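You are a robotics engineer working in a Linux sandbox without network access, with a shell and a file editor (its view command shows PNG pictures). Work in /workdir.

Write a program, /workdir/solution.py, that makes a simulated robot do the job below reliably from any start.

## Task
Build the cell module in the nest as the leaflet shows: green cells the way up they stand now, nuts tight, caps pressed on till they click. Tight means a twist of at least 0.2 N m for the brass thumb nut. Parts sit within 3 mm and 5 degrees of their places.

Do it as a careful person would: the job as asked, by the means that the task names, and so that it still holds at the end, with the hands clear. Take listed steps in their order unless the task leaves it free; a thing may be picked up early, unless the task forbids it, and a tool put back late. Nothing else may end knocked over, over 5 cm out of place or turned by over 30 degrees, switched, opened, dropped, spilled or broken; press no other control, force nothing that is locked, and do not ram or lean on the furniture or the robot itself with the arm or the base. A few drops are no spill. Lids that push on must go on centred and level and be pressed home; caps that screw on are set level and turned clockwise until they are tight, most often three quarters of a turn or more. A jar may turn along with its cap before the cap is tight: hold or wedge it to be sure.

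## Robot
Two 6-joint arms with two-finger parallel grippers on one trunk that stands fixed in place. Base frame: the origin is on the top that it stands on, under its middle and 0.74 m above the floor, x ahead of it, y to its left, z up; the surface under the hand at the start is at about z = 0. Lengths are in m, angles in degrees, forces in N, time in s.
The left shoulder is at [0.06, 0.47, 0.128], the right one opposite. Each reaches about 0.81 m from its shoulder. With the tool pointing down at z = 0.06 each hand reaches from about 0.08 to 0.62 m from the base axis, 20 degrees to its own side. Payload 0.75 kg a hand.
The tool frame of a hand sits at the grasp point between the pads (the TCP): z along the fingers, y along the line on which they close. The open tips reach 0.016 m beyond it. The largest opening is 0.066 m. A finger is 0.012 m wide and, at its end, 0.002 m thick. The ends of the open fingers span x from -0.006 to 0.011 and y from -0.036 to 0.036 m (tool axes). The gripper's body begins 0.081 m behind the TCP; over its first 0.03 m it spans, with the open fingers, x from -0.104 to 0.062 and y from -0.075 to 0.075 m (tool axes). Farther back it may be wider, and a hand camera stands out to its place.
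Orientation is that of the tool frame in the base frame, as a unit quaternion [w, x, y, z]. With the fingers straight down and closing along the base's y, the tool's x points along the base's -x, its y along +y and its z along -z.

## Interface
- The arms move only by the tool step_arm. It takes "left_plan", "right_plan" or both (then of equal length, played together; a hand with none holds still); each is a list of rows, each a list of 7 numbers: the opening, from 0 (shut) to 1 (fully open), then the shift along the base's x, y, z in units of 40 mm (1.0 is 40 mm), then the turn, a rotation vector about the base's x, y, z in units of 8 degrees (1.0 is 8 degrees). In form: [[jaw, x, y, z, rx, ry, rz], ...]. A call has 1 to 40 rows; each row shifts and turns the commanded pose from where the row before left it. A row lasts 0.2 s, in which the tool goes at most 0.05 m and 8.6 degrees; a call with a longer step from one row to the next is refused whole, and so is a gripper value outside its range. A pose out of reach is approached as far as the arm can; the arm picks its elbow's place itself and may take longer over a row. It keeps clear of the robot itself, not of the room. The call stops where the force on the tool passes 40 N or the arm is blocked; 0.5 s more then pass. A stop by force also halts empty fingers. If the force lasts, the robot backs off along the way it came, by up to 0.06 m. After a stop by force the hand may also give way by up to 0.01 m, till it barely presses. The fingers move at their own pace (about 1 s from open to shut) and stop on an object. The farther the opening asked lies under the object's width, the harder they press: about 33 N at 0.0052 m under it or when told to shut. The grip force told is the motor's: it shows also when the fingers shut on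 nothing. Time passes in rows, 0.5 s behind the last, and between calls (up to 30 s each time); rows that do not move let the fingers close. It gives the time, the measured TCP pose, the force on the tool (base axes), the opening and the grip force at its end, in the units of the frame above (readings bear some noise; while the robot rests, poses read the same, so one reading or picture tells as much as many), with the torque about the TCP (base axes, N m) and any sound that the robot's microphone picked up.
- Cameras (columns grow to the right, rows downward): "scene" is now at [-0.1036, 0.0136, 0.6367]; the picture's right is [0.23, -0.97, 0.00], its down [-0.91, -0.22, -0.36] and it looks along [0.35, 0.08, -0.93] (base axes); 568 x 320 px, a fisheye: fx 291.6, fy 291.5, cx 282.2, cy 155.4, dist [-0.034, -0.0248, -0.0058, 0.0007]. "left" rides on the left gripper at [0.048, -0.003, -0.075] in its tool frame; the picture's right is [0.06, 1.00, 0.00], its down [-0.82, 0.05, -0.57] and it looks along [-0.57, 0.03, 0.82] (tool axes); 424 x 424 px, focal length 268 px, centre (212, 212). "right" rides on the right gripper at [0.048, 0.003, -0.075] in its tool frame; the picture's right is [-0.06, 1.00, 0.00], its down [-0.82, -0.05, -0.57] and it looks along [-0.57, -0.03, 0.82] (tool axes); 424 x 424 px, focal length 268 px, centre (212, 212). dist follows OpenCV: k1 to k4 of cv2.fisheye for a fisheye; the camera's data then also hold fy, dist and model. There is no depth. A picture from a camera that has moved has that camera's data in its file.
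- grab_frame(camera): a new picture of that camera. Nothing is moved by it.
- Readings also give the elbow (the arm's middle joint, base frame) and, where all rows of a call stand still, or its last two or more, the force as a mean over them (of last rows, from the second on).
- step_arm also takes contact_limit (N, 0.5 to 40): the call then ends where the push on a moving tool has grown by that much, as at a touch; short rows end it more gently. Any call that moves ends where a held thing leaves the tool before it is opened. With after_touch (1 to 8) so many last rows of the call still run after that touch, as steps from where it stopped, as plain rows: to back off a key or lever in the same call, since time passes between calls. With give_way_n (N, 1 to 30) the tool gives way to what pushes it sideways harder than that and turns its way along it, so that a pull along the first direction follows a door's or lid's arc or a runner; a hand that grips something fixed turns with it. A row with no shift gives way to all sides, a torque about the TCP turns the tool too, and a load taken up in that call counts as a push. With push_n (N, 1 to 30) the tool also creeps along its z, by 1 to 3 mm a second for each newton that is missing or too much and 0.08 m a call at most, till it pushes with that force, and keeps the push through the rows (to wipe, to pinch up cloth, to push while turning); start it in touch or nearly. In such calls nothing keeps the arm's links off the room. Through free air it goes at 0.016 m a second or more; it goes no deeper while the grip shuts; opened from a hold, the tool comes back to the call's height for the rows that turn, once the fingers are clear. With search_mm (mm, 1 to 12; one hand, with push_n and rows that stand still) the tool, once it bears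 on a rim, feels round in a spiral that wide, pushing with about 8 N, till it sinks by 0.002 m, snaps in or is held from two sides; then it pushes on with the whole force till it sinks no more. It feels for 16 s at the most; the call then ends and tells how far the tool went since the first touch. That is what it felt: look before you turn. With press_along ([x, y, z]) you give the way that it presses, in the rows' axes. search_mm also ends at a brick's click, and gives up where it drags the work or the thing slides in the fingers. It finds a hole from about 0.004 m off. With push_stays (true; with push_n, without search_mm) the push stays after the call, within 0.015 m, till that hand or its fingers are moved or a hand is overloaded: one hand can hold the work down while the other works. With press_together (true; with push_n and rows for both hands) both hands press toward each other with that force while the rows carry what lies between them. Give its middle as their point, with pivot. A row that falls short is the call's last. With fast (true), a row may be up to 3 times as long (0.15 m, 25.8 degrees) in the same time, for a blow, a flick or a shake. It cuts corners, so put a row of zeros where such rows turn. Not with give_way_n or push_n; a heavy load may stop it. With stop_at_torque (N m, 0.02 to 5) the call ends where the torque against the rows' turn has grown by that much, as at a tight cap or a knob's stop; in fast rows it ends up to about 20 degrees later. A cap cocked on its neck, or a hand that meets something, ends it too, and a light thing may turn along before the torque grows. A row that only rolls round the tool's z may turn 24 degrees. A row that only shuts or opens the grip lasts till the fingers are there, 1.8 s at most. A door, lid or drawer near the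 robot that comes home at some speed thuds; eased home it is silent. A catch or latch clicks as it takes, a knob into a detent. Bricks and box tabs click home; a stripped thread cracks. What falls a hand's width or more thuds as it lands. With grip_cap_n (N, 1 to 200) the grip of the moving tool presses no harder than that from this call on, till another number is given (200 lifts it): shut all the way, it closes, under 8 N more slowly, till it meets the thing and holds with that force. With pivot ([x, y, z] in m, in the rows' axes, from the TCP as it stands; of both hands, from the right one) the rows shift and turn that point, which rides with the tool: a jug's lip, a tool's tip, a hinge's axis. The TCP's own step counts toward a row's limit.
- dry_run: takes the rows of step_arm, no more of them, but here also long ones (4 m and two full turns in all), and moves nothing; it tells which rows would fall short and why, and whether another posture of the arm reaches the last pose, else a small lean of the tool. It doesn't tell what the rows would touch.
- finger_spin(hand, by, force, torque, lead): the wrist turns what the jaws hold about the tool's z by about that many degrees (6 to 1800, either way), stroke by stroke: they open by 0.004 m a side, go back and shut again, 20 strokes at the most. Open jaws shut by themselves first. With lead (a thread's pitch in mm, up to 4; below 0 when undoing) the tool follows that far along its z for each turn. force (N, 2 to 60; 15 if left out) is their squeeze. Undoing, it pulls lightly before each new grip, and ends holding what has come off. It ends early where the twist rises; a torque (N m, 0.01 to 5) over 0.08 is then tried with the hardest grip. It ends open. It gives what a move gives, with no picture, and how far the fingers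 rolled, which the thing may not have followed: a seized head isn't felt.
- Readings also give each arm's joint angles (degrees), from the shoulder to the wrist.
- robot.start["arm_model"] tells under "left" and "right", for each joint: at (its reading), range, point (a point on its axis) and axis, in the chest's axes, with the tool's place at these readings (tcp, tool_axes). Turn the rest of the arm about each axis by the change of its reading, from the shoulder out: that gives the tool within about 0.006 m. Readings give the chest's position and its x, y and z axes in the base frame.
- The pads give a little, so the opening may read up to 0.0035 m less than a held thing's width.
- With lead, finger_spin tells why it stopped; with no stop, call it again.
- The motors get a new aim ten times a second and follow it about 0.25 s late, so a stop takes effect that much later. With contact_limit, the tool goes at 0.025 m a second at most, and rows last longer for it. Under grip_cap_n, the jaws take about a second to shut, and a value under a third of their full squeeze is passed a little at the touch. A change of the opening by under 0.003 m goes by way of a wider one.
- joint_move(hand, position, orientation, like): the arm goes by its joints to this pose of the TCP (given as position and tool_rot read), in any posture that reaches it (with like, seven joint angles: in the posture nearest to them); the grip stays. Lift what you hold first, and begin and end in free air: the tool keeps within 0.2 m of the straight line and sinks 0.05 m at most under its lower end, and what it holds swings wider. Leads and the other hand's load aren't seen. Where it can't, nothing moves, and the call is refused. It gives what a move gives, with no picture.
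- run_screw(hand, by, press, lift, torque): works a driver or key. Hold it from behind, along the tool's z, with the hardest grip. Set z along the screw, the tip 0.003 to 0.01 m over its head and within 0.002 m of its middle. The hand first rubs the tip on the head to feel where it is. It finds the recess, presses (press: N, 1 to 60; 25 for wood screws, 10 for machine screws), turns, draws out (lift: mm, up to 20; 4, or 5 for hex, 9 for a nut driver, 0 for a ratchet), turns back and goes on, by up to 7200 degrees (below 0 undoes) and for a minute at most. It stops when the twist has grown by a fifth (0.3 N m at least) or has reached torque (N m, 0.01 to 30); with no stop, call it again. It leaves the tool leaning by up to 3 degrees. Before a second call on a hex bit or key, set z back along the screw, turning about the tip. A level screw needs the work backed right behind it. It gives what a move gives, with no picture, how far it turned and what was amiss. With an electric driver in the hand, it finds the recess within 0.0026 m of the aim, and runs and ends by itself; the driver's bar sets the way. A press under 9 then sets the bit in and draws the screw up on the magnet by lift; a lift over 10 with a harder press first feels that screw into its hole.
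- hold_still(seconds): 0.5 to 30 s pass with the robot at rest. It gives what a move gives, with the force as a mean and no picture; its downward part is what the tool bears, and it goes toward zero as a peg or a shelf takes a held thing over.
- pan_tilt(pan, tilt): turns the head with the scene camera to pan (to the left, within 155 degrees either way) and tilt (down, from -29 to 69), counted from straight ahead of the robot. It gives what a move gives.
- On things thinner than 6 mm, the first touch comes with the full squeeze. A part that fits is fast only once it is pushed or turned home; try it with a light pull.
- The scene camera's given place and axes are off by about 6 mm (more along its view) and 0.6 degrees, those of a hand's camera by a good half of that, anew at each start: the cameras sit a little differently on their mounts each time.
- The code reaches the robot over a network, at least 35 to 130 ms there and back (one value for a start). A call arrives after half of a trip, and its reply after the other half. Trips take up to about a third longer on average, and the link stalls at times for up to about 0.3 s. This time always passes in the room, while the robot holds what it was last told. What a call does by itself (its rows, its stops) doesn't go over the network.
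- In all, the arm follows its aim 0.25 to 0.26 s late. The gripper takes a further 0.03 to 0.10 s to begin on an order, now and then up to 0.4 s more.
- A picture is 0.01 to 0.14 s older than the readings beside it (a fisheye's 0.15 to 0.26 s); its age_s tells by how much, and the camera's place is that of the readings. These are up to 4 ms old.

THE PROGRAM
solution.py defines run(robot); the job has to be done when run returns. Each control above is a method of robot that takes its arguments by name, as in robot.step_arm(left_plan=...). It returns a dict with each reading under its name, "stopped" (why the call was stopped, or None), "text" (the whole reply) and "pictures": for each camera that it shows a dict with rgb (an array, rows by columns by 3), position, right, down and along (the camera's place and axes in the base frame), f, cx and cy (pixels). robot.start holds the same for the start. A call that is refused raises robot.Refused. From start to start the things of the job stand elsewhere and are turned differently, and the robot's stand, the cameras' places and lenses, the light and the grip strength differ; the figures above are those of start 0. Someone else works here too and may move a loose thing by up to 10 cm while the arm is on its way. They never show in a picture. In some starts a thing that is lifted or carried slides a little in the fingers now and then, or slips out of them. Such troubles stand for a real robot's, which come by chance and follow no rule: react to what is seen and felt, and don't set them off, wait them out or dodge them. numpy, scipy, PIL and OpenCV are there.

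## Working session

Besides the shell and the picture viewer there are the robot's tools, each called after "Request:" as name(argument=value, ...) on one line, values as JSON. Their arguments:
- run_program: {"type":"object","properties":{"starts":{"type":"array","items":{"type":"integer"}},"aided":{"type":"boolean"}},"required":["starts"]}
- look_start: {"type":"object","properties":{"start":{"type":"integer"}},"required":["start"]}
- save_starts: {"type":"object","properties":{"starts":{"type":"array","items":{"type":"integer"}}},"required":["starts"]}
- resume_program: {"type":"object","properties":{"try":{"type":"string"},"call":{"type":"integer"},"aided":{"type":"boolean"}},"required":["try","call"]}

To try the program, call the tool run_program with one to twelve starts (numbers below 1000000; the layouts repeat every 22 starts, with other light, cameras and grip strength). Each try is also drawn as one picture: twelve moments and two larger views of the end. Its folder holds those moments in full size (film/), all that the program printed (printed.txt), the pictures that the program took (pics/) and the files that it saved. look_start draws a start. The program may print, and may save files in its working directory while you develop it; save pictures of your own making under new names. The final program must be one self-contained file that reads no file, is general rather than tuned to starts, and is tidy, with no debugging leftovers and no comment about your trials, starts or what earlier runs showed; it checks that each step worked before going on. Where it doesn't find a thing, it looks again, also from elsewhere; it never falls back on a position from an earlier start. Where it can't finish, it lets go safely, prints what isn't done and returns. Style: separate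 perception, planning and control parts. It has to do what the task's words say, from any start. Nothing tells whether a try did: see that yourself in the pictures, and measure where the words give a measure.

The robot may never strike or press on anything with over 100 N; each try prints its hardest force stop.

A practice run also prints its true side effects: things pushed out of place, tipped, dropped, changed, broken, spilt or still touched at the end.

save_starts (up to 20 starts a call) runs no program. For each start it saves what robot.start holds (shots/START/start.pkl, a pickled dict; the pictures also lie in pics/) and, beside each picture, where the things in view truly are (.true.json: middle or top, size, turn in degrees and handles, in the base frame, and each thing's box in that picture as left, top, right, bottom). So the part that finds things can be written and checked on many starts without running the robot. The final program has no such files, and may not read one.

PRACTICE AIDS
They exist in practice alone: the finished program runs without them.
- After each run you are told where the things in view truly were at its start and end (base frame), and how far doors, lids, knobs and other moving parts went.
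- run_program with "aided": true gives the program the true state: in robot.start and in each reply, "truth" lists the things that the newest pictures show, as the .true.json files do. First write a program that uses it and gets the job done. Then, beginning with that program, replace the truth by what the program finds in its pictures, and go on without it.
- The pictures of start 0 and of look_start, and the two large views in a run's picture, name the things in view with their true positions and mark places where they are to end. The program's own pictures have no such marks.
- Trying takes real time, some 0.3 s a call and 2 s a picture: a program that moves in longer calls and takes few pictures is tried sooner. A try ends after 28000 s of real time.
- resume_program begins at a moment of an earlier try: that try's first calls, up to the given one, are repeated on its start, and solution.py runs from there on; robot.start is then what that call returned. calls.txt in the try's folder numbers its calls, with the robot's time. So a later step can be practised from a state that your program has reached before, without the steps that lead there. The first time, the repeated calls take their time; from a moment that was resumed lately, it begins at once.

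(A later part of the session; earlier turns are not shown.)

```bash
cd /workdir && cat src/30_views.py src/40_bench.py
```

```text
# ======================================================================================
# Perception: pictures, and fitting the edges of known shapes to them
# ======================================================================================

# By how many pixels an edge of each hue is seen too far out.
EDGE_BIAS = np.array([{"dark": -0.5, "green": -0.6, "blue": -0.9}.get(name, 0.0) for name in HUE_NAMES])
EDGE_NOISE = 0.35
VIEW_SPREAD = np.array([0.4, 0.4, 0.4, 0.1, 0.1, 0.1])
CLOSE_BY = 215.0


BENCH = Chart((-30, -560), (620, 580), 2.0)


def dark_spots(image):
    """How much darker each pixel is than a small ring all around it."""
    bright = image.max(2) + 0.15
    spots = np.zeros_like(bright)
    for radius in (3, 4.5, 7):
        around = np.zeros((17, 17), np.uint8)
        around[tuple((8 + radius * spokes(12)[:, :2]).round().astype(int).T)] = 1
        darkest, brightest = cv2.erode(bright, around), cv2.dilate(bright, around)
        spots = np.maximum(spots, (1 - bright / darkest) * ramp(darkest, 0.55, 0.7) * ramp(darkest / brightest, 0.6, 0.8))
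    return cv2.GaussianBlur(cv2.dilate(ramp(spots, 0.05, 0.25), np.ones((2, 2))), (0, 0), 0.8)


def bright_lines(image):
    """How much each pixel lies on a thin line that is brighter than both its sides."""
    above = cv2.morphologyEx(image.min(2), cv2.MORPH_TOPHAT, np.ones((6, 6), np.uint8))
    return cv2.GaussianBlur(cv2.dilate(ramp(above, 0.06, 0.22), np.ones((3, 3))), (0, 0), 0.8)


def likeness(image, tint):
    """How much each pixel looks like a tint, from 0 to 1."""
    red, green, blue = np.moveaxis(image, -1, 0) + 0.03
    if tint == "spot":
        return dark_spots(image)
    if tint == "line":
        return bright_lines(image)
    if tint == "glint":
        return ramp(cv2.dilate(green, np.ones((3, 3))), 0.45, 0.7)
    if tint == "dark":
        return ramp(np.maximum(np.maximum(red, green), blue), 0.55, 0.4) * ramp(blue - red, 0.2, 0.12)
    if tint == "grey":
        return ramp(green, 0.45, 0.6) * ramp(np.abs(red - blue) / green, 0.3, 0.2)
    if tint == "paper":
        return ramp(red, 1.1, 1.25)
    if tint == "blue":
        return ramp(blue / red, 1.3, 1.6) * ramp(blue, 0.2, 0.3)
    if tint == "cream":
        return ramp(red / blue, 1.04, 1.12) * ramp(red / blue, 1.5, 1.35) * ramp(green, 0.8, 1.0)
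    if tint == "green":
        return ramp(green / blue, 1.08, 1.18) * ramp(green / red, 1.0, 1.04) * ramp(green, 0.2, 0.3)
    warm = ramp(red / blue, 1.35, 1.7) * ramp(red, 0.2, 0.3)
    yellowness = (green - blue) / np.maximum(red - blue, 1e-3)
    if tint == "brass":
        return warm * ramp(yellowness, 0.5, 0.6) * ramp(yellowness, 1.05, 0.95)
    if tint == "copper":
        return warm * ramp(yellowness, 0.14, 0.22) * ramp(yellowness, 0.6, 0.5)
    return warm * ramp(yellowness, 0.2, 0.12)


def camera_pose(picture):
    axes = Rotation.from_matrix(np.array([picture[k] for k in ("right", "down", "along")]).T)
    return frame(1000 * np.array(picture["position"]), axes.as_matrix())


def straightened(picture):
    """A picture as a pinhole camera would take it: colours, valid pixels, camera matrix."""
    rgb = picture["rgb"].astype(np.float32)
    matrix = np.array([[picture["f"], 0, picture["cx"] - 0.5],
                       [0, picture.get("fy", picture["f"]), picture["cy"] - 0.5], [0, 0, 1]])
    if "dist" not in picture:
        return rgb, np.ones(rgb.shape[:2], bool), matrix
    wide = np.array([[picture["f"], 0, 380], [0, picture["f"], 220], [0, 0, 1]])
    maps = cv2.fisheye.initUndistortRectifyMap(matrix, np.array(picture["dist"], float), np.eye(3),
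                                               wide, (760, 440), cv2.CV_32FC1)
    valid = cv2.remap(np.ones(rgb.shape[:2], np.float32), *maps, cv2.INTER_LINEAR) > 0.99
    return cv2.remap(rgb, *maps, cv2.INTER_CUBIC, borderMode=cv2.BORDER_REPLICATE), valid, wide


class View:
    """A picture, scaled so that the bench is (1, 1, 1), and the pose of its camera."""

    def __init__(self, picture, others, model=None, joints=None, opening=FULL_OPENING):
        rgb, self.valid, self.matrix = straightened(picture)
        self.image = cv2.GaussianBlur(np.maximum(rgb, 0), (0, 0), 0.7)
        self.size = np.array(self.image.shape[1::-1])
        self.model, self.joints, self.opening = model, joints, opening
        self.unsettled = camera_pose(picture)
        self.slack = np.zeros(6)
        self.others, self.tints = others, {}
        self.update()
        self.image /= self.bench_colour()

    def bench_colour(self):
        pixels = self.project(BENCH.points(0)[::3, ::3].reshape(-1, 3))
        columns, rows = pixels[self.shows(pixels)].round().astype(int).T
        colours = self.image[rows, columns]
        grey = (colours.min(1) > 0.65 * colours.max(1)) & (colours.mean(1) > 60)
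        return np.median(colours[grey], axis=0) if grey.sum() > 20 else np.float32(140)

    def update(self):
        """Takes over a new calibration or a new slack, the error of this one view."""
        if self.model is not None:
            self.unsettled = self.model.camera(self.joints)
        self.pose = nudged(self.unsettled, self.slack)
        self.eye = self.pose[:3, 3]
        self.clear = self.valid & ~self.silhouette(self.others, 2)
        if self.model is not None:
            self.tool = self.pose @ inverse(self.model.camera_in_tool())
            self.fingers = Thing("fingers", fingers_shape(round(self.opening)), self.tool)
            self.clear &= ~self.silhouette([self.fingers], 3)

    def between_fingers(self):
        """The same view for things in the hand, which may lie in front of the fingers."""
        view = copy.copy(self)
        view.clear = self.valid
        return view

    def project(self, points):
        """Pixels of points in the base frame; those behind the camera fall far outside."""
        local = (points - self.eye) @ self.pose[:3, :3]
        flat = local[..., :2] / np.maximum(local[..., 2:], 1e-3)
        return np.clip(flat * self.matrix.diagonal()[:2] + self.matrix[:2, 2], -1e4, 1e4)

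    def lay(self, layer, chart, z):
        """A layer of this view, laid onto a chart at height z."""
        plane = np.array([[0, chart.step, chart.low[0]], [chart.step, 0, chart.low[1]], [0, 0, z], [0, 0, 1]])
        return cv2.warpPerspective(layer, self.matrix @ inverse(self.pose)[:3] @ plane, chart.shape[::-1],
                                   flags=cv2.INTER_LINEAR | cv2.WARP_INVERSE_MAP)

    def tinted(self, tint, where=...):
        """The likeness to a tint, of the whole picture or at some rows and columns."""
        if tint not in self.tints:
            self.tints[tint] = np.round(255 * likeness(self.image, tint)).astype(np.uint8)
        return self.tints[tint][where] / np.float32(255)

    def bench_weight(self):
        """How much each pixel tells about the bench: steep and near sight lines count most."""
        pixels = np.dstack([*np.indices(self.size[::-1], np.float32)[::-1], np.ones(self.size[::-1], np.float32)])
        down = -unit(pixels @ (self.pose[:3, :3] @ np.linalg.inv(self.matrix)).T)[..., 2]
        return (self.clear * ramp(down, 0.3, 0.55) * down * 300 / self.eye[2]).astype(np.float16)

    def shows(self, pixels, border=4):
        """Whether the pixels lie in the picture and beside the hand's own fingers."""
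        inside = ((pixels > border) & (pixels < self.size - 1 - border)).all(-1)
        columns, rows = np.moveaxis(np.where(inside[..., None], pixels, 0).round().astype(int), -1, 0)
        return inside & self.clear[rows, columns]

    def silhouette(self, things, grow=0):
        mask = np.zeros(self.image.shape[:2], np.uint8)
        for thing in things:
            for solid in thing.shape.solids:
                corners = carry(thing.pose, solid.corners)
                depth = (corners - self.eye) @ self.pose[:3, 2]
                ahead, behind = depth > 10, depth <= 10
                share = (depth[ahead, None] - 10) / (depth[ahead, None] - depth[behind])
                cut = corners[ahead, None] + share[..., None] * (corners[behind] - corners[ahead, None])
                if ahead.any():
                    pixels = self.project(np.vstack([corners[ahead], cut.reshape(-1, 3)]))
                    hull = cv2.convexHull(np.round(8 * pixels).astype(np.int32))
                    cv2.fillConvexPoly(mask, hull, 1, shift=3)
        return cv2.dilate(mask, np.ones((2 * grow + 1,) * 2, np.uint8)) > 0

    def edges_in_sight(self, table, obstacles):
        """The edge samples that this view shows, with their pixels and outward normals."""
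        table = facing_edges(table, self.eye)
        table = table[self.shows(self.project(table[:, POINT]))]
        table = table[~obstacles.hide(self.eye, table[:, POINT])]
        across = np.cross(table[:, ALONG], table[:, POINT] - self.eye)
        across *= np.where(dot(across, table[:, OUT]) < 0, -1, 1)[:, None]
        return table, self.project(table[:, POINT]), unit((across @ self.pose[:3, :3])[:, :2])

    def find_edges(self, pixels, normals, hues, reach):
        """How far along its normal each edge truly lies, and how strong it is."""
        if not len(pixels):
            return np.zeros(0), np.zeros(0)
        steps = np.arange(-reach - 1, reach + 1.01, 0.5)
        line = pixels[:, None] + steps[:, None] * normals[:, None]
        sideways = normals[:, None, ::-1] * (-1, 1)
        colours = sum(cv2.remap(self.image, (line + k * sideways).astype(np.float32), None,
                                cv2.INTER_CUBIC, borderMode=cv2.BORDER_REPLICATE) for k in (-1, 0, 1))
        changes = (colours[:, :-2] - colours[:, 2:]) / 3
        fall = np.einsum("nsc,nc->ns", changes, HUE_MIXES[hues])
        either, every = (hues == HUE_NAMES.index(name) for name in ("either", "any"))
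        fall[either], fall[every] = np.abs(fall[either]), 0.6 * length(changes[every])
        before, here, after, steps = fall[:, :-2], fall[:, 1:-1], fall[:, 2:], steps[2:-2]
        peaks = np.where((here >= before) & (here > after), np.maximum(here, 0), 0)
        best = np.arange(len(pixels)), (peaks * np.exp(-0.8 * (steps / reach) ** 2)).argmax(1)
        curve = np.minimum(before[best] - 2 * here[best] + after[best], -1e-6)
        fine = np.clip(0.25 * (before[best] - after[best]) / curve, -0.25, 0.25)
        return steps[best[1]] + fine - EDGE_BIAS[hues], peaks[best]


class Guess:
    """What is known of a thing's pose before a fit: a spread along and about the axes of a pivot."""

    def __init__(self, thing, spread, pivot=None):
        self.thing, self.pose = thing, thing.pose
        pivot = frame(thing.pose[:3, 3]) if pivot is None else pivot
        lever = np.eye(6)
        lever[:3, 3:] = np.radians(np.cross(np.eye(3), pivot[:3, 3] - thing.pose[:3, 3]).T)
        scaled = np.kron(np.eye(2), pivot[:3, :3].T) @ lever / np.asarray(spread, float)[:, None]
        self.weight = scaled.T @ scaled

    def pull(self):
        return self.weight @ step_between(self.thing.pose, self.pose)


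def sliding(thing, spread=10.0, yaw=10.0):
    """The thing keeps its height and its tilt."""
    return Guess(thing, (spread, spread, 0.02, 0.01, 0.01, yaw))


def floating(thing, spread=10.0, angle=20.0):
    return Guess(thing, [spread] * 3 + [angle] * 3)


class Matches:
    """The edges of some things in one view: how far off they are, and how that changes
    when a thing or the view is nudged."""

    def __init__(self, view, things, table, obstacles, reach):
        table, pixels, normals = view.edges_in_sight(table, obstacles)
        self.owners = table[:, OWNER].astype(int)
        self.misses, strengths = view.find_edges(pixels, normals, table[:, HUE].astype(int), reach)
        self.weights = (ramp(strengths, 0.012, 0.07) / (EDGE_NOISE * reach) ** 2
                        / (1 + (self.misses / (0.3 * reach)) ** 2) ** 2)
        self.met = ramp(strengths, 0.012, 0.03) * ramp(np.abs(self.misses), 1.3, 0.5)
        points = table[:, POINT]
        self.lengths = length(np.cross(table[:, ALONG], unit(points - view.eye)))
        slopes = dot(view.project(points + 0.01 * np.eye(3)[:, None]) - pixels, normals).T / 0.01
        origins = np.array([thing.pose[:3, 3] for thing in things])[self.owners]
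        self.of_thing = np.hstack([slopes, np.radians(np.cross(points - origins, slopes))])
        self.of_view = -np.hstack([slopes, np.radians(np.cross(points - view.eye, slopes))])


def all_matches(views, things, scene, reach):
    close = [length(view.eye - things[0].centre) < CLOSE_BY for view in views]
    tables, obstacles = {flag: edge_table(things, flag) for flag in set(close)}, Obstacles(scene)
    return [Matches(view, things, tables[flag], obstacles, reach) for view, flag in zip(views, close)]


def agreement(views, things, scene):
    """For each thing the share of its edges that the views confirm, and how many they show.
    Foreshortened edges count less."""
    met, seen = np.zeros(len(things)), np.zeros(len(things))
    for matches in all_matches(views, things, scene, 2):
        met += np.bincount(matches.owners, matches.met * matches.lengths, len(things))
        seen += np.bincount(matches.owners, matches.lengths, len(things))
    return met / np.maximum(seen, 1), seen


def fit(views, guesses, scene, reaches):
    """Moves each guessed thing until its edges meet those in the views. The scene hides what
    lies behind it, and each reach (pixels) is one round."""
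    things = [guess.thing for guess in guesses]
    for reach in reaches:
        normal = np.array([guess.weight for guess in guesses])
        gradient = np.array([guess.pull() for guess in guesses])
        for matches in all_matches(views, things, scene, reach):
            weights = (np.arange(len(things))[:, None] == matches.owners) * matches.weights
            weighted = weights[:, None] * matches.of_thing.T
            normal += weighted @ matches.of_thing
            gradient += weighted @ matches.misses
        for thing, step in zip(things, np.linalg.solve(normal, gradient[..., None])[..., 0]):
            thing.pose = nudged(thing.pose, step)


def adjust(views, guesses, scene, reaches, models=(), view_spread=VIEW_SPREAD):
    """Like fit, but the views and the given arm models move along with the things."""
    things = [guess.thing for guess in guesses]
    count = len(ArmModel.ERROR_SPREAD)
    view_at, model_at = 6 * len(things), 6 * (len(things) + len(views))
    for reach in reaches:
        normal = block_diag(*(guess.weight for guess in guesses), *(np.diag(view_spread ** -2.0) for _ in views),
                            *(np.diag(model.ERROR_SPREAD ** -2) for model in models))
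        gradient = np.concatenate([*(guess.pull() for guess in guesses),
                                   *(-view.slack / view_spread ** 2 for view in views),
                                   *(-model.errors / model.ERROR_SPREAD ** 2 for model in models)])
        for number, (view, matches) in enumerate(zip(views, all_matches(views, things, scene, reach))):
            rows = np.zeros((len(matches.owners), len(gradient)))
            np.put_along_axis(rows, 6 * matches.owners[:, None] + np.arange(6), matches.of_thing, 1)
            rows[:, view_at + 6 * number:][:, :6] = matches.of_view
            if view.model in models:
                effects = matches.of_view @ view.model.effects(view.joints)
                rows[:, model_at + count * models.index(view.model):][:, :count] = effects
            used = np.flatnonzero(rows.any(0))
            weighted = rows[:, used] * matches.weights[:, None]
            normal[np.ix_(used, used)] += weighted.T @ rows[:, used]
            gradient[used] += weighted.T @ matches.misses
        step = np.linalg.solve(normal, gradient)
        for number, thing in enumerate(things):
            thing.pose = nudged(thing.pose, step[6 * number:][:6])
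        for number, model in enumerate(models):
            model.errors = model.errors + step[model_at + count * number:][:count]
        for number, view in enumerate(views):
            view.slack = view.slack + step[view_at + 6 * number:][:6]
            view.update()


# ======================================================================================
# Perception: what is known of the bench
# ======================================================================================

# How many things there are of each name, and the credibility that a find must have.
STOCK = {"rack": (1, 0.15), "carrier": (1, 0.45), "plate": (1, 0.45), "cell": (12, 0.3), "nut": (2, 0.3),
         "red cap": (1, 0.25), "copper bar": (1, 0.4), "aluminium bar": (1, 0.45), "black cap": (1, 0.45)}
ROUND = ("cell", "nut", "red cap", "black cap")
SCENE_SPREAD = np.array([4, 4, 6, 0.5, 0.5, 0.5])

# The marks of a cap's open end, a cell's flat end and a nut's hub end are higher than these.
OPEN_END_MARK, FLAT_END_MARK, HUB_END_MARK = 0.36, -0.15, 0.15


def upright_guess(thing, spread):
    """A thing that seems to stand on the bench is put level on it; others may still tilt."""
    if thing.tilt < 6 and abs(thing.pose[2, 3]) < 2.5:
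        thing.pose = level(*thing.pose[:2, 3], 0, yaw_of(thing.pose[:3, 0]))
        return sliding(thing, spread, spread)
    return Guess(thing, (spread, spread, 1, 2, 2, spread))


class Bench:
    """The things that have been found. Some are fitted in the module, and of some round ones
    it is unsure which end is which. Lost things are kept for their last place. Hops counts, by
    name, how often things were put down on the bench since the last part was fitted."""

    def __init__(self):
        self.things, self.module, self.unsure, self.lost = list(STANDS), [], set(), []
        self.flat_end_up, self.hops = True, collections.Counter()

    def named(self, *names):
        return [thing for thing in self.things if thing.name in names]

    def loose(self, *names):
        return [thing for thing in self.named(*names or STOCK)
                if thing not in self.module and thing.name not in FIXTURES]

    def without(self, *things):
        return [thing for thing in self.things if thing not in things]

    def missing(self):
        return [name for name, (count, _) in STOCK.items() if len(self.named(name)) < count]

    def forget(self, thing):
        self.things.remove(thing)
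        self.lost.append(thing)

    def find_nest(self, overview):
        """Finds the nest and the rest behind it in the head camera's view."""
        finder = Finder([overview])
        found = [thing for name in ("nest", "rest") for thing in recognise(finder, name, STANDS, 0.1)[:1]]
        if len(found) == 2:
            adjust([overview], [sliding(thing) for thing in found], [], (3, 3, 2, 2), view_spread=SCENE_SPREAD)
            self.things = [*STANDS, *found]
        return len(found) == 2

    def calibrate(self, overview, views, models):
        """Finds the errors of the arms from their views of the blue rest, and then of the nest too."""
        marks = nest, rest = self.named("nest", "rest")
        showing = [view for view in views if len(view.edges_in_sight(edge_table([rest]), Obstacles([]))[0]) > 25]
        for model in models:
            adjust([view for view in showing if view.model is model], [sliding(rest, 0.1, 0.1)], [],
                   (60, 50, 40, 30, 20, 15, 10, 7, 5, 3), [model])
        trials = [nest.at(nudged(nest.pose, np.array([x, y, 0, 0, 0, yaw])))
                  for x, y, yaw in itertools.product((-7, -3.5, 0, 3.5, 7), (-5, 0, 5), (-1.5, 0, 1.5))]
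        fit(showing, [sliding(trial, 5, 2) for trial in trials], [], (4, 3, 2))
        nest.pose = trials[agreement(showing, trials, [])[0].argmax()].pose
        adjust(showing, [sliding(mark, 5, 1) for mark in marks], marks, (4, 3, 3, 2, 2), models)
        adjust([overview], [sliding(mark, 0.01, 0.01) for mark in marks], [], (4, 3, 2, 2), view_spread=SCENE_SPREAD)
        for view in views:
            view.update()

    def concord(self, views, models):
        """The share of the things' edges that an arm's views confirm, for the arm where it is least."""
        things = self.named("nest", "rest") + self.loose()
        results = (agreement([view for view in views if view.model is model], things, self.things) for model in models)
        return min(np.average(shares, weights=seen + 1e-6) for shares, seen in results)

    def take_first_stock(self, overview, views, models):
        """Seeks all things, and sharpens their poses and the arm models together. If the models
        were poor before that, the things are sought afresh."""
        for _ in range(3):
            self.things, self.unsure = self.without(*self.named(*STOCK)), set()
            self.take_stock([overview, *views])
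            sharp = self.concord(views, models) > 0.72
            guesses = [upright_guess(thing, 4) for thing in self.named("nest", "rest") + self.loose()]
            adjust(views, guesses, self.things, (16, 13, 10, 8, 6, 5, 4, 3, 2, 2), models)
            if sharp:
                break

    def find_leaflet(self, views):
        rest = self.named("rest")[0].pose[:2, 3]
        finder = Finder(views, Chart(rest + (60, -400), rest + (260, 400), 2))
        self.things += recognise(finder, "leaflet", self.things, 0.15)[:1]

    def add(self, thing):
        self.things.append(thing)
        if thing.name in ROUND:
            self.unsure.add(thing)

    def take_stock(self, views, area=BENCH, floor=0.0):
        """Seeks the missing things in some views."""
        finder = Finder(views, area, floor)
        for name, (count, least) in STOCK.items():
            while name in self.missing() and (found := recognise(finder, name, self.things, least)):
                for thing in found[:count - len(self.named(name))]:
                    self.add(thing)

    def note_way_up(self, views):
        """Takes the cells that stand now to be the right way up, and notes the look of their tops."""
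        standing = [cell for cell in self.named("cell") if cell.tilt < 15]
        marks = [end_marks(views, cell, self.without(cell)) for cell in standing]
        self.flat_end_up = sum((mark[1] - FLAT_END_MARK) * weight[1] for mark, weight in marks) >= 0
        self.unsure -= set(standing)

    def tell_ends(self, thing, views):
        """Turns an unsure thing end for end if the views call for it. Tells whether it was turned."""
        marks, weights = end_marks(views, thing, self.without(thing))
        if thing.name == "cell":
            like_top = marks - FLAT_END_MARK if self.flat_end_up else FLAT_END_MARK - marks
        else:
            like_top = (HUB_END_MARK if thing.name == "nut" else OPEN_END_MARK) - marks
        vote = weights * like_top @ (-1, 1)
        if abs(vote) > 0.08:
            self.unsure.discard(thing)
        if vote < -0.08:
            thing.pose = thing.pose @ frame(thing.shape.height * Z, turn(Y * 180))
        return vote < -0.08

    def forget_vanished(self, views):
        """Forgets the loose things whose tint the views do not show where it should be."""
        for thing in self.loose():
            near = [view for view in views if length(view.eye - thing.centre) < 400]
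            shown = body_shown(near, thing, Obstacles(self.without(thing)))
            if len(shown) >= 16 and np.mean(shown) < 0.08:
                self.forget(thing)

    def confirm(self, thing, views):
        """Sharpens a thing's pose in some views, and tells whether it is still there."""
        others = self.without(thing)
        fit(views, [upright_guess(thing, 4)], others, (12, 8, 5, 3, 2, 2))
        score = credibility(views, [thing], others)[0]
        thing.pose = shifted(thing.pose, Z * max(0, -thing.corners[:, 2].min()))
        return score > 0.7 * STOCK[thing.name][1]

    def find_over(self, thing, goal, highest, views, hiding=()):
        """Finds a thing in a goal pose, or stuck at most so high above it, straight or askew.
        Gives its credibility there."""
        heights = np.arange(0, highest, 3.5)
        straight = [thing.at(shifted(goal, Z * height)) for height in heights]
        askew = [thing.at(nudged(goal, np.append(Z * height, 6 * axis))) for height in heights[1::2] for axis in spokes(6)]
        trials, scene = straight + askew, [*self.without(thing), *hiding]
        fit(views, [Guess(trial, (1, 1, 4, 1.5, 1.5, 1) if trial in straight else (3, 3, 3, 5, 5, 4), frame(trial.centre))
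                    for trial in trials], scene, (8, 6, 4, 3, 2, 2))
        scores = credibility(views, trials, scene)
        best = np.argmax(scores - np.append(0.003 * heights, np.full(len(askew), 0.09)))
        thing.pose = trials[best].pose
        return scores[best]

    def find_held(self, view, thing, in_hand):
        """Finds a thing in the fingers, where it may have slid or swung from its last pose in the
        hand. Gives its pose in the hand and the share of its edges that the view confirms."""
        pads = view.tool @ frame((PAD_X, 0, TIP - 6))
        spread = (0.6, 0.4, 0.6, 0.5, 2, 6 if thing.name.endswith("bar") else 0.8)
        changes = list(itertools.product((0, -3, 3, -7, 6, 10), (0, -5, 5, -11, 11, -18, 18)))
        trials = [thing.at(nudged(pads, np.append(-slide * Z, swing * pads[:3, 1])) @ inverse(pads) @ view.tool @ in_hand)
                  for slide, swing in changes]
        near, scene = [view.between_fingers()], [view.fingers, *self.without(thing)]
        fit(near, [Guess(trial, spread, pads) for trial in trials], scene, (9, 6, 4, 3, 2, 2))
        shares = agreement(near, trials, scene)[0]
        best = np.argmax(shares - np.abs(changes) @ (0.012, 0.004))
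        thing.pose = trials[best].pose
        return inverse(view.tool) @ thing.pose, shares[best]

    def find_module(self, view):
        """Sharpens the pose of a close view, and that of the carrier in the nest with all it bears."""
        marks = self.module[:1] + self.named("nest", "rest")
        before = marks[0].pose
        guesses = [sliding(mark, 0.05, 0.02) if mark.name in FIXTURES else sliding(mark, 0.5, 0.3) for mark in marks]
        adjust([view], guesses, self.things, (6, 4, 3, 2, 2), view_spread=3 * VIEW_SPREAD)
        for part in self.module[1:]:
            part.pose = marks[0].pose @ inverse(before) @ part.pose
```

```bash
cd /workdir && cat src/60_handling.py src/70_job.py
```

```text
# ======================================================================================
# Control: handling things
# ======================================================================================

PARKED = (260, 470, 260, 0, 0, 0)
TOUCH = 16
NUT_OPENING, STROKE, MOST_STROKES = 37.0, 316.0, 16
CLICK = "snap"

# The twist that is read at a tight nut: 0.2 N m and the friction of the wrist, with a wide margin
# and, for a weak grip that keeps slipping short of that, with a narrow one.
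TIGHT, JUST_TIGHT = 0.42, 0.30


def mirrored(side, x, y, z, heading, pitch, roll):
    return frame((x, side * y, z), tool_axes(side * heading, pitch, side * roll))


class Handler:
    """Takes things up, carries them and puts them down, and checks each step in the pictures."""

    def __init__(self, rig, bench):
        self.rig, self.bench, self.aim = rig, bench, None

    def shun_last_aim(self):
        if self.aim:
            model, pose = self.aim
            model.shunned.append(pose)
        self.aim = None

    def surroundings(self, arm):
        return self.bench.without(arm.load and arm.load.thing)

    def go(self, arm, pose):
        """Takes an arm through free air to a pose."""
        arm.collect()
        arm.correction = np.eye(4)
        legs = plan_way(arm.model, arm.joints, arm.joints_for(pose), Terrain(self.surroundings(arm)), arm.points())
        if legs is None:
            raise Setback("there is no free way for the arm")
        if arm.follow(legs)["stopped"]:
            raise Setback("the arm was stopped on its way")

    def park(self, arm):
        parked = mirrored(arm.model.side, *PARKED)
        if length(step_between(arm.pose, parked)) > 30:
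            self.go(arm, parked)

    def travel(self, arm, pose):
        """The same as go, once the other arm is out of the way."""
        self.park(self.rig.other(arm))
        self.aim = arm.model, pose
        self.go(arm, pose)

    def hover(self, arm, pose, opening=None):
        return hovering(pose, arm.points(opening), Terrain(self.surroundings(arm), pose[:3, 3]))

    @staticmethod
    def lift(arm, height):
        """Takes a hand straight up or, at the end of its reach, up by the shoulder."""
        above = shifted(arm.pose, Z * height)
        if np.isfinite(arm.joints_for(above)).all():
            arm.glide(above)
        else:
            arm.follow([joint_leg(arm.model, arm.joints, raised(arm.model, arm.joints, height))])
        arm.collect()

    def rise(self, arm):
        self.lift(arm, self.hover(arm, arm.pose)[2, 3] - arm.pose[2, 3])

    def free(self, arm):
        """Empties a hand, whatever it was doing, and takes it up into free air."""
        if not arm.load and arm.jaw == 0:
            arm.set_fingers(arm.opening + 10)
        if Terrain(self.surroundings(arm), arm.pose[:3, 3]).clearance(arm.pose, arm.points(), BODY_MARGIN) < 12:
            self.rise(arm)
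        if arm.load:
            resting = plan_rest(arm.load, self.surroundings(arm), arm.model)
            if resting is None:
                raise Setback(f"there is no room to put the {arm.load.thing.name} down")
            self.set_down(arm, *resting)

    def pick(self, move):
        arm, thing = self.rig.arms[move.arm], move.thing
        thing.pose = move.start
        arm.jaw = min(1.0, (move.opening + 10) / FULL_OPENING)
        above = self.hover(arm, thing.pose @ move.grip, move.opening)
        height = above[2, 3] - (thing.pose @ move.grip)[2, 3]
        self.travel(arm, shifted(above, -0.6 * height * above[:3, 2] * (1, 1, 0)))
        self.confirm(arm, thing)
        grasp = thing.pose @ move.grip
        arm.jaw = move.opening / FULL_OPENING
        for up, stride in ((height, 14), (min(height - 10, 24), 14), (5, 10), (0, 10)):
            if arm.glide(shifted(grasp, Z * up), stride)["stopped"]:
                raise Setback(f"the hand met something on its way to the {thing.name}", thing)
        if not self.pinch(arm, move.width, move.opening):
            arm.glide(shifted(grasp, 3 * (thing.pose[:3, 2] if move.width == 2 * POST_RADIUS else Z)))
            if not self.pinch(arm, move.width, move.opening):
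                raise Setback(f"the fingers missed the {thing.name}", thing)
        offset = inverse(arm.pose) @ grasp
        in_hand = frame(offset[:3, 3] * (1, 0, 1), turn(turn_vector(offset[:3, :3]) * Y)) @ inverse(move.grip)
        arm.load, self.rig.heard = Load(thing, in_hand, arm.opening), ""
        self.rise(arm)
        return arm

    def confirm(self, arm, thing):
        """Looks whether a loose thing and its neighbours are where they are thought to be."""
        views = [arm.look()]
        if not self.bench.confirm(thing, views):
            raise Setback(f"the {thing.name} is not where it was", thing)
        self.bench.forget_vanished(views)
        if self.bench.lost:
            raise Setback("things on the bench have moved")
        return views

    @staticmethod
    def pinch(arm, width, opening):
        """Shuts the fingers. If they do not stop at the width, they are opened again."""
        arm.set_fingers(0)
        holding = abs(arm.opening + 1.2 - width) < 3.2 and arm.opening > 0.6
        if not holding:
            arm.set_fingers(opening)
        return holding

    def look_at_module(self, arm):
        view = arm.look()
        self.bench.find_module(view)
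        arm.correction = view.tool @ inverse(arm.model.tool(arm.joints))
        return view

    def sight(self, arm):
        """Looks at the thing in the hand and at the module below it."""
        load = arm.load
        load.in_hand, share = self.bench.find_held(self.look_at_module(arm), load.thing, load.in_hand)
        return share

    def bring(self, arm, pose, stride=14.0, **options):
        """Glides until the load has a pose."""
        return arm.glide(pose @ inverse(arm.load.in_hand), stride, **options)

    def lower(self, arm, pose):
        """Lowers the load gently towards a pose, as far as it will go without being turned aside."""
        for again in range(4):
            height = arm.pose[2, 3]
            self.bring(arm, pose, 3, contact_limit=TOUCH)
            miss = step_between(pose, arm.load.thing.pose)
            if miss[2] < 3 or length(miss[:2]) > 3 or (again and height - arm.pose[2, 3] < 1):
                break

    def let_go(self, arm, opening):
        arm.load = None
        arm.set_fingers(opening)
        self.rise(arm)

    def set_down(self, arm, pose, opening):
        """Puts the load down on the bench. If it is let go aslant, it has to be looked for again."""
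        thing = arm.load.thing
        self.travel(arm, self.hover(arm, pose @ inverse(arm.load.in_hand)))
        self.sight(arm)
        for up in (14, 5):
            self.bring(arm, shifted(pose, Z * up))
        self.lower(arm, shifted(pose, -Z))
        self.let_go(arm, opening)
        thing.pose = pose
        if 10 < thing.tilt < 60:
            self.bench.forget(thing)
        else:
            self.confirm(arm, thing)

    def line_up(self, arm, goal, mouth):
        """Brings the load to just above its mouth, in line with the goal."""
        self.bring(arm, shifted(goal(), Z * (mouth + 14)))
        if self.sight(arm) < 0.2:
            raise Setback(f"the {arm.load.thing.name} has shifted in the fingers")
        for up in (8, 5.5, 4):
            self.bring(arm, shifted(goal(), Z * (mouth + up)))
            if length(step_between(goal(), arm.load.thing.pose)[:2]) < 0.8:
                break

    def insert(self, arm, move, seat):
        """Lowers the load into its seat and lets it go there."""
        thing = arm.load.thing

        def goal():
            return like_pose(thing, seat.goal(self.bench), move.end)

        self.travel(arm, self.hover(arm, shifted(goal(), Z * seat.mouth) @ inverse(arm.load.in_hand)))
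        self.sight(arm)
        for _ in range(4):
            self.line_up(arm, goal, seat.mouth)
            self.lower(arm, shifted(goal(), Z * (seat.release - 2)))
            self.sight(arm)
            miss = step_between(goal(), thing.pose)
            if CLICK in self.rig.heard or (miss[2] < seat.release + 4.2 and length(miss[:2]) < seat.play):
                self.let_go(arm, move.release)
                return self.check(arm, thing, seat)
            self.lift(arm, seat.mouth + 20 - miss[2])
        raise Setback(f"the {thing.name} does not go into its seat")

    def check(self, arm, thing, seat):
        """Looks whether a thing sits in its seat."""
        view, goal = self.look_at_module(arm), like_pose(thing, seat.goal(self.bench), thing.pose)
        score = self.bench.find_over(thing, goal, seat.mouth + 3, [view.between_fingers()], [view.fingers])
        if score < (0.45 if thing.name == "cell" else 0.27) or not seat.holds(self.bench, thing):
            raise Setback(f"the {thing.name} does not sit in its seat", thing)

    def reach_over(self, thing, opening):
        """Takes a hand, pointing straight down, to above a thing."""
        number, pose = plan_reach(thing.pose[:3, 3] + 25 * Z, self.rig.models)
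        arm = self.rig.arms[number]
        arm.jaw = opening / FULL_OPENING
        self.travel(arm, self.hover(arm, pose))
        return arm

    def tighten(self, nut, seat):
        """Runs a nut down its stud, stroke by stroke, until it bears the twist."""
        arm, needed = self.reach_over(nut, NUT_OPENING), TIGHT
        for _ in range(MOST_STROKES):
            arm.collect()
            arm.roll(-STROKE / 2 - arm.rolled, 22)
            self.check(arm, nut, seat)
            grip = frame(nut.pose[:3, 3] + Z * (HUB_TOP + TIP), turn_onto(arm.pose[:3, 2], -Z) @ arm.pose[:3, :3])
            for _ in range(3):
                if length(step_between(arm.pose, grip)[:3] * (1, 1, 0.5)) > 0.8:
                    arm.glide(grip)
            if not self.pinch(arm, 2 * NUT_RADIUS, NUT_OPENING):
                raise Setback("the fingers missed the nut", nut)
            if arm.roll(STROKE, 8, stop_at_torque=0.2)["stopped"]:
                if not self.wind_up(arm, needed):
                    needed = max(JUST_TIGHT, needed - 0.05)
                elif nut.pose[2, 3] - seat.goal(self.bench)[2, 3] < 6:
                    self.let_go(arm, NUT_OPENING)
                    return self.check(arm, nut, seat)
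                else:
                    arm.roll(-STROKE / 2 - arm.rolled, 8)
            arm.set_fingers(NUT_OPENING)
        raise Setback("the nut does not come tight", nut)

    @staticmethod
    def wind_up(arm, needed):
        """Turns the hand on by small steps while it holds the nut across its middle. Tells whether
        the twist got as high as needed."""
        for _ in range(10):
            if arm.opening < 2 * NUT_RADIUS - 3.5 or arm.rolled > STROKE / 2 + 10:
                break
            if arm.twist >= needed:
                return True
            arm.roll(2.5, 2.5)
        return False

    def press(self, cap, seat):
        """Presses on a cap with the shut fingertips until it clicks."""
        arm = self.reach_over(cap, 40)
        self.check(arm, cap, seat)
        top = frame(cap.pose[:3, 3] + CAP_TOP * Z, arm.pose[:3, :3]) @ frame((-PAD_X, 0, -TIP))
        arm.set_fingers(0)
        for up in (16, 7, 3):
            arm.glide(shifted(top, Z * up))
        for force in (14, 20, 27):
            if CLICK not in self.rig.heard:
                arm.run([arm.command] * 8, push_n=force, press_along=[0, 0, -1])
        self.rise(arm)
        arm.set_fingers(40)
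        self.check(arm, cap, seat)
        if CLICK not in self.rig.heard:
            raise Setback(f"the {cap.name} does not click", cap)


# ======================================================================================
# Control: looking for things
# ======================================================================================

# Where the left hand looks from: x, y, z, heading, pitch and roll. The right hand mirrors it.
SURVEY = np.array([(220, 120, 270, 0, -30, 0), (240, 200, 190, -35, 5, 25), (340, 160, 160, -70, 25, -20),
                   (260, 130, 200, -95, 10, 20), (140, 200, 220, -90, -30, 0), (70, 190, 220, -100, -5, 0),
                   (130, 130, 230, -175, 0, 0), (220, 360, 270, -120, -30, 0), (380, 280, 270, -170, -30, 0),
                   (380, 40, 270, -170, -30, 0), (460, 200, 270, 90, -30, 0), (380, 440, 270, 150, -30, 0),
                   (400, 400, 270, 30, -10, 0)])
SURVEY_CHANGES = ((-30, -30, -30, 25, 10, 0), (20, 30, -20, -25, 10, 0), (0, 0, 0, 0, 0, 0))
HEAD_POSES = ((0, 62), (15, 56), (-15, 68))
FLOORS = (0, 18, 36, 54, 72)


class Scout:
    """Takes the cameras round the bench to find the things."""

    def __init__(self, rig, bench, handler):
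        self.rig, self.bench, self.handler = rig, bench, handler
        self.sweeps = [SURVEY + change for change in 3 * SURVEY_CHANGES]
        self.headings, self.last_lost = itertools.count(0, 37), {}

    def tour(self, arm, stations):
        """Looks from some stations high over the bench, of which nothing need be known."""
        views = []
        for station in stations:
            arm.swing(arm.model.joints(mirrored(arm.model.side, *station)))
            arm.set_fingers(FULL_OPENING)
            views.append(arm.look())
        arm.swing(arm.model.joints(mirrored(arm.model.side, *PARKED)))
        return views

    def survey(self, head_pose):
        """Finds the nest, calibrates the arms, and takes stock of the bench."""
        rig, bench = self.rig, self.bench
        for arm in rig.arms:
            self.tour(arm, [])
        overview = rig.look(*head_pose)
        if not bench.find_nest(overview):
            raise Setback("the nest is not in sight")
        views = [view for arm in rig.arms for view in self.tour(arm, SURVEY)]
        bench.calibrate(overview, views, rig.models)
        bench.find_leaflet([overview, *views])
        bench.take_first_stock(overview, views, rig.models)
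        if bench.concord(views, rig.models) < 0.65:
            raise Setback("the cameras do not agree with each other")
        bench.note_way_up(views)

    def look_from(self, number, pose):
        arm = self.rig.arms[number]
        arm.jaw = 1.0
        self.handler.travel(arm, pose)
        return arm.look()

    def look_round(self, place, distance):
        """Views of a place from four sides, which differ from one time to the next."""
        first = next(self.headings)
        looks = [plan_look(place, sights_round(first + heading, distance), self.bench.things, self.rig.models)
                 for heading in range(0, 360, 90)]
        return [self.look_from(*look) for look in sorted(filter(None, looks), key=lambda look: look[0])]

    def take_stock(self, views, area=BENCH):
        self.bench.forget_vanished(views)
        for floor in FLOORS:
            self.bench.take_stock(views, area, floor)

    def look_everywhere(self):
        if not self.sweeps:
            raise Setback(f"the {' and the '.join(self.bench.missing())} cannot be found")
        views, stations = [], self.sweeps.pop(0)
        for number, model in enumerate(self.rig.models):
            poses = [mirrored(model.side, *station) for station in stations]
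            views += [self.look_from(number, pose) for pose in poses if model.reaches(pose)]
        self.take_stock(views)

    def search(self, lost, seat):
        """Looks for a lost thing round its last place, and then farther and farther off."""
        bench, goal = self.bench, seat.goal(self.bench)
        self.last_lost[lost.name] = lost.at(lost.pose)
        at_seat = lost.name == seat.name and length((lost.pose - goal)[:2, 3]) < 20
        place = goal[:3, 3] if at_seat else lost.centre * (1, 1, 0) + 20 * Z
        for distance in (240, 330):
            if lost.name in bench.missing():
                views = self.look_round(place, distance)
                if at_seat and bench.find_over(lost, like_pose(lost, goal, lost.pose), seat.mouth + 3, views) > STOCK[lost.name][1]:
                    bench.add(lost)
                self.take_stock(views, Chart(place[:2] - 0.7 * distance, place[:2] + 0.7 * distance, 2.0))
        if lost.name in bench.missing():
            self.look_everywhere()

    def search_again(self, seat):
        if seat.name in self.last_lost:
            self.search(self.last_lost[seat.name], seat)
        else:
            self.look_everywhere()

    def check_round(self, part, seat):
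        """Looks from all sides whether a part sits in its seat."""
        goal = like_pose(part, seat.goal(self.bench), part.pose)
        score = self.bench.find_over(part, goal, seat.mouth + 3, self.look_round(goal[:3, 3], 240))
        if score < 0.27 or not seat.holds(self.bench, part):
            raise Setback(f"the {part.name} does not sit in its seat", part)

    def inspect(self, thing):
        """Looks at the ends of a round thing, the upper one first, until it is sure which is which."""
        outwards = sorted((thing.pose[:3, 2], -thing.pose[:3, 2]), key=lambda outward: -outward[2])
        for outward in outwards:
            if thing in self.bench.unsure and outward[2] > -0.5:
                end = thing.centre + outward * thing.shape.height / 2
                if look := plan_look(end, sights_of_end(outward), self.bench.things, self.rig.models):
                    views = [self.look_from(*look)]
                    if not self.bench.confirm(thing, views):
                        raise Setback(f"the {thing.name} is not where it was", thing)
                    self.bench.tell_ends(thing, views)


# ======================================================================================
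# Control: the job
# ======================================================================================

MOST_STEPS = 20


class Builder:
    """Fills the seats in their order. Each step starts from what is known of the bench, so after
    a setback the next step simply takes up the job as it then stands."""

    def __init__(self, robot):
        self.rig, self.bench = Rig(robot), Bench()
        self.handler = Handler(self.rig, self.bench)
        self.scout = Scout(self.rig, self.bench, self.handler)
        self.trouble = None

    def attempt(self, action, *arguments):
        """Tells whether an action went through without a setback."""
        try:
            action(*arguments)
            return True
        except Setback as setback:
            self.trouble = setback
        except (ArithmeticError, LookupError, ValueError) as error:
            self.trouble = Setback(f"a reckoning failed ({error})")
        self.handler.shun_last_aim()
        if self.trouble.thing in self.bench.things:
            self.bench.forget(self.trouble.thing)
        return False

    def step(self, seat):
        """Does the next thing that a seat needs."""
        bench, handler = self.bench, self.handler
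        for arm in self.rig.arms:
            handler.free(arm)
        while bench.lost:
            self.scout.search(bench.lost.pop(), seat)
        if not bench.loose(seat.name):
            self.scout.search_again(seat)
        for part in bench.loose(seat.name):
            self.scout.inspect(part)
            if seat.holds(bench, part):
                return self.fasten(part, seat)
        self.carry(seat)

    def carry(self, seat):
        parts = self.bench.loose(seat.name)
        if not parts:
            raise Setback(f"the {seat.name} cannot be found")
        move = plan_for_seat(self.bench, seat, self.rig.models)
        if move is None:
            raise Setback(f"there is no way to grip the {seat.name}", parts[0])
        arm = self.handler.pick(move)
        if move.final:
            self.handler.insert(arm, move, seat)
        else:
            self.bench.hops[move.thing.name] += 1
            self.handler.set_down(arm, move.end, move.release)

    def fasten(self, part, seat):
        if seat.name.endswith("bar"):
            self.scout.check_round(part, seat)
        if seat.name == "nut":
            self.handler.tighten(part, seat)
        if seat.name.endswith("cap") and CLICK not in self.rig.heard:
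            self.handler.press(part, seat)
        part.pose = seat.goal(self.bench)
        self.bench.module.append(part)
        self.bench.hops.clear()
        for model in self.rig.models:
            model.shunned.clear()

    def build(self):
        module, steps = self.bench.module, [0] * len(SEATS)
        if not any(self.attempt(self.scout.survey, head_pose) for head_pose in HEAD_POSES):
            return
        if self.bench.missing():
            self.attempt(self.scout.look_everywhere)
        while len(module) < len(SEATS) and steps[len(module)] < MOST_STEPS:
            steps[len(module)] += 1
            self.attempt(self.step, SEATS[len(module)])

    def withdraw(self):
        """Lets go of everything and takes the hands clear."""
        for arm in self.rig.arms:
            self.handler.free(arm)
            self.handler.park(arm)


def run(robot):
    builder = Builder(robot)
    builder.build()
    trouble, undone = builder.trouble, [seat.name for seat in SEATS[len(builder.bench.module):]]
    if not any(builder.attempt(builder.withdraw) for _ in range(3)):
        print(f"The hands could not be taken clear: {builder.trouble}.")
    print(f"Not fitted: {', '.join(undone)}. Last trouble: {trouble}." if undone else "The module is built.")
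```

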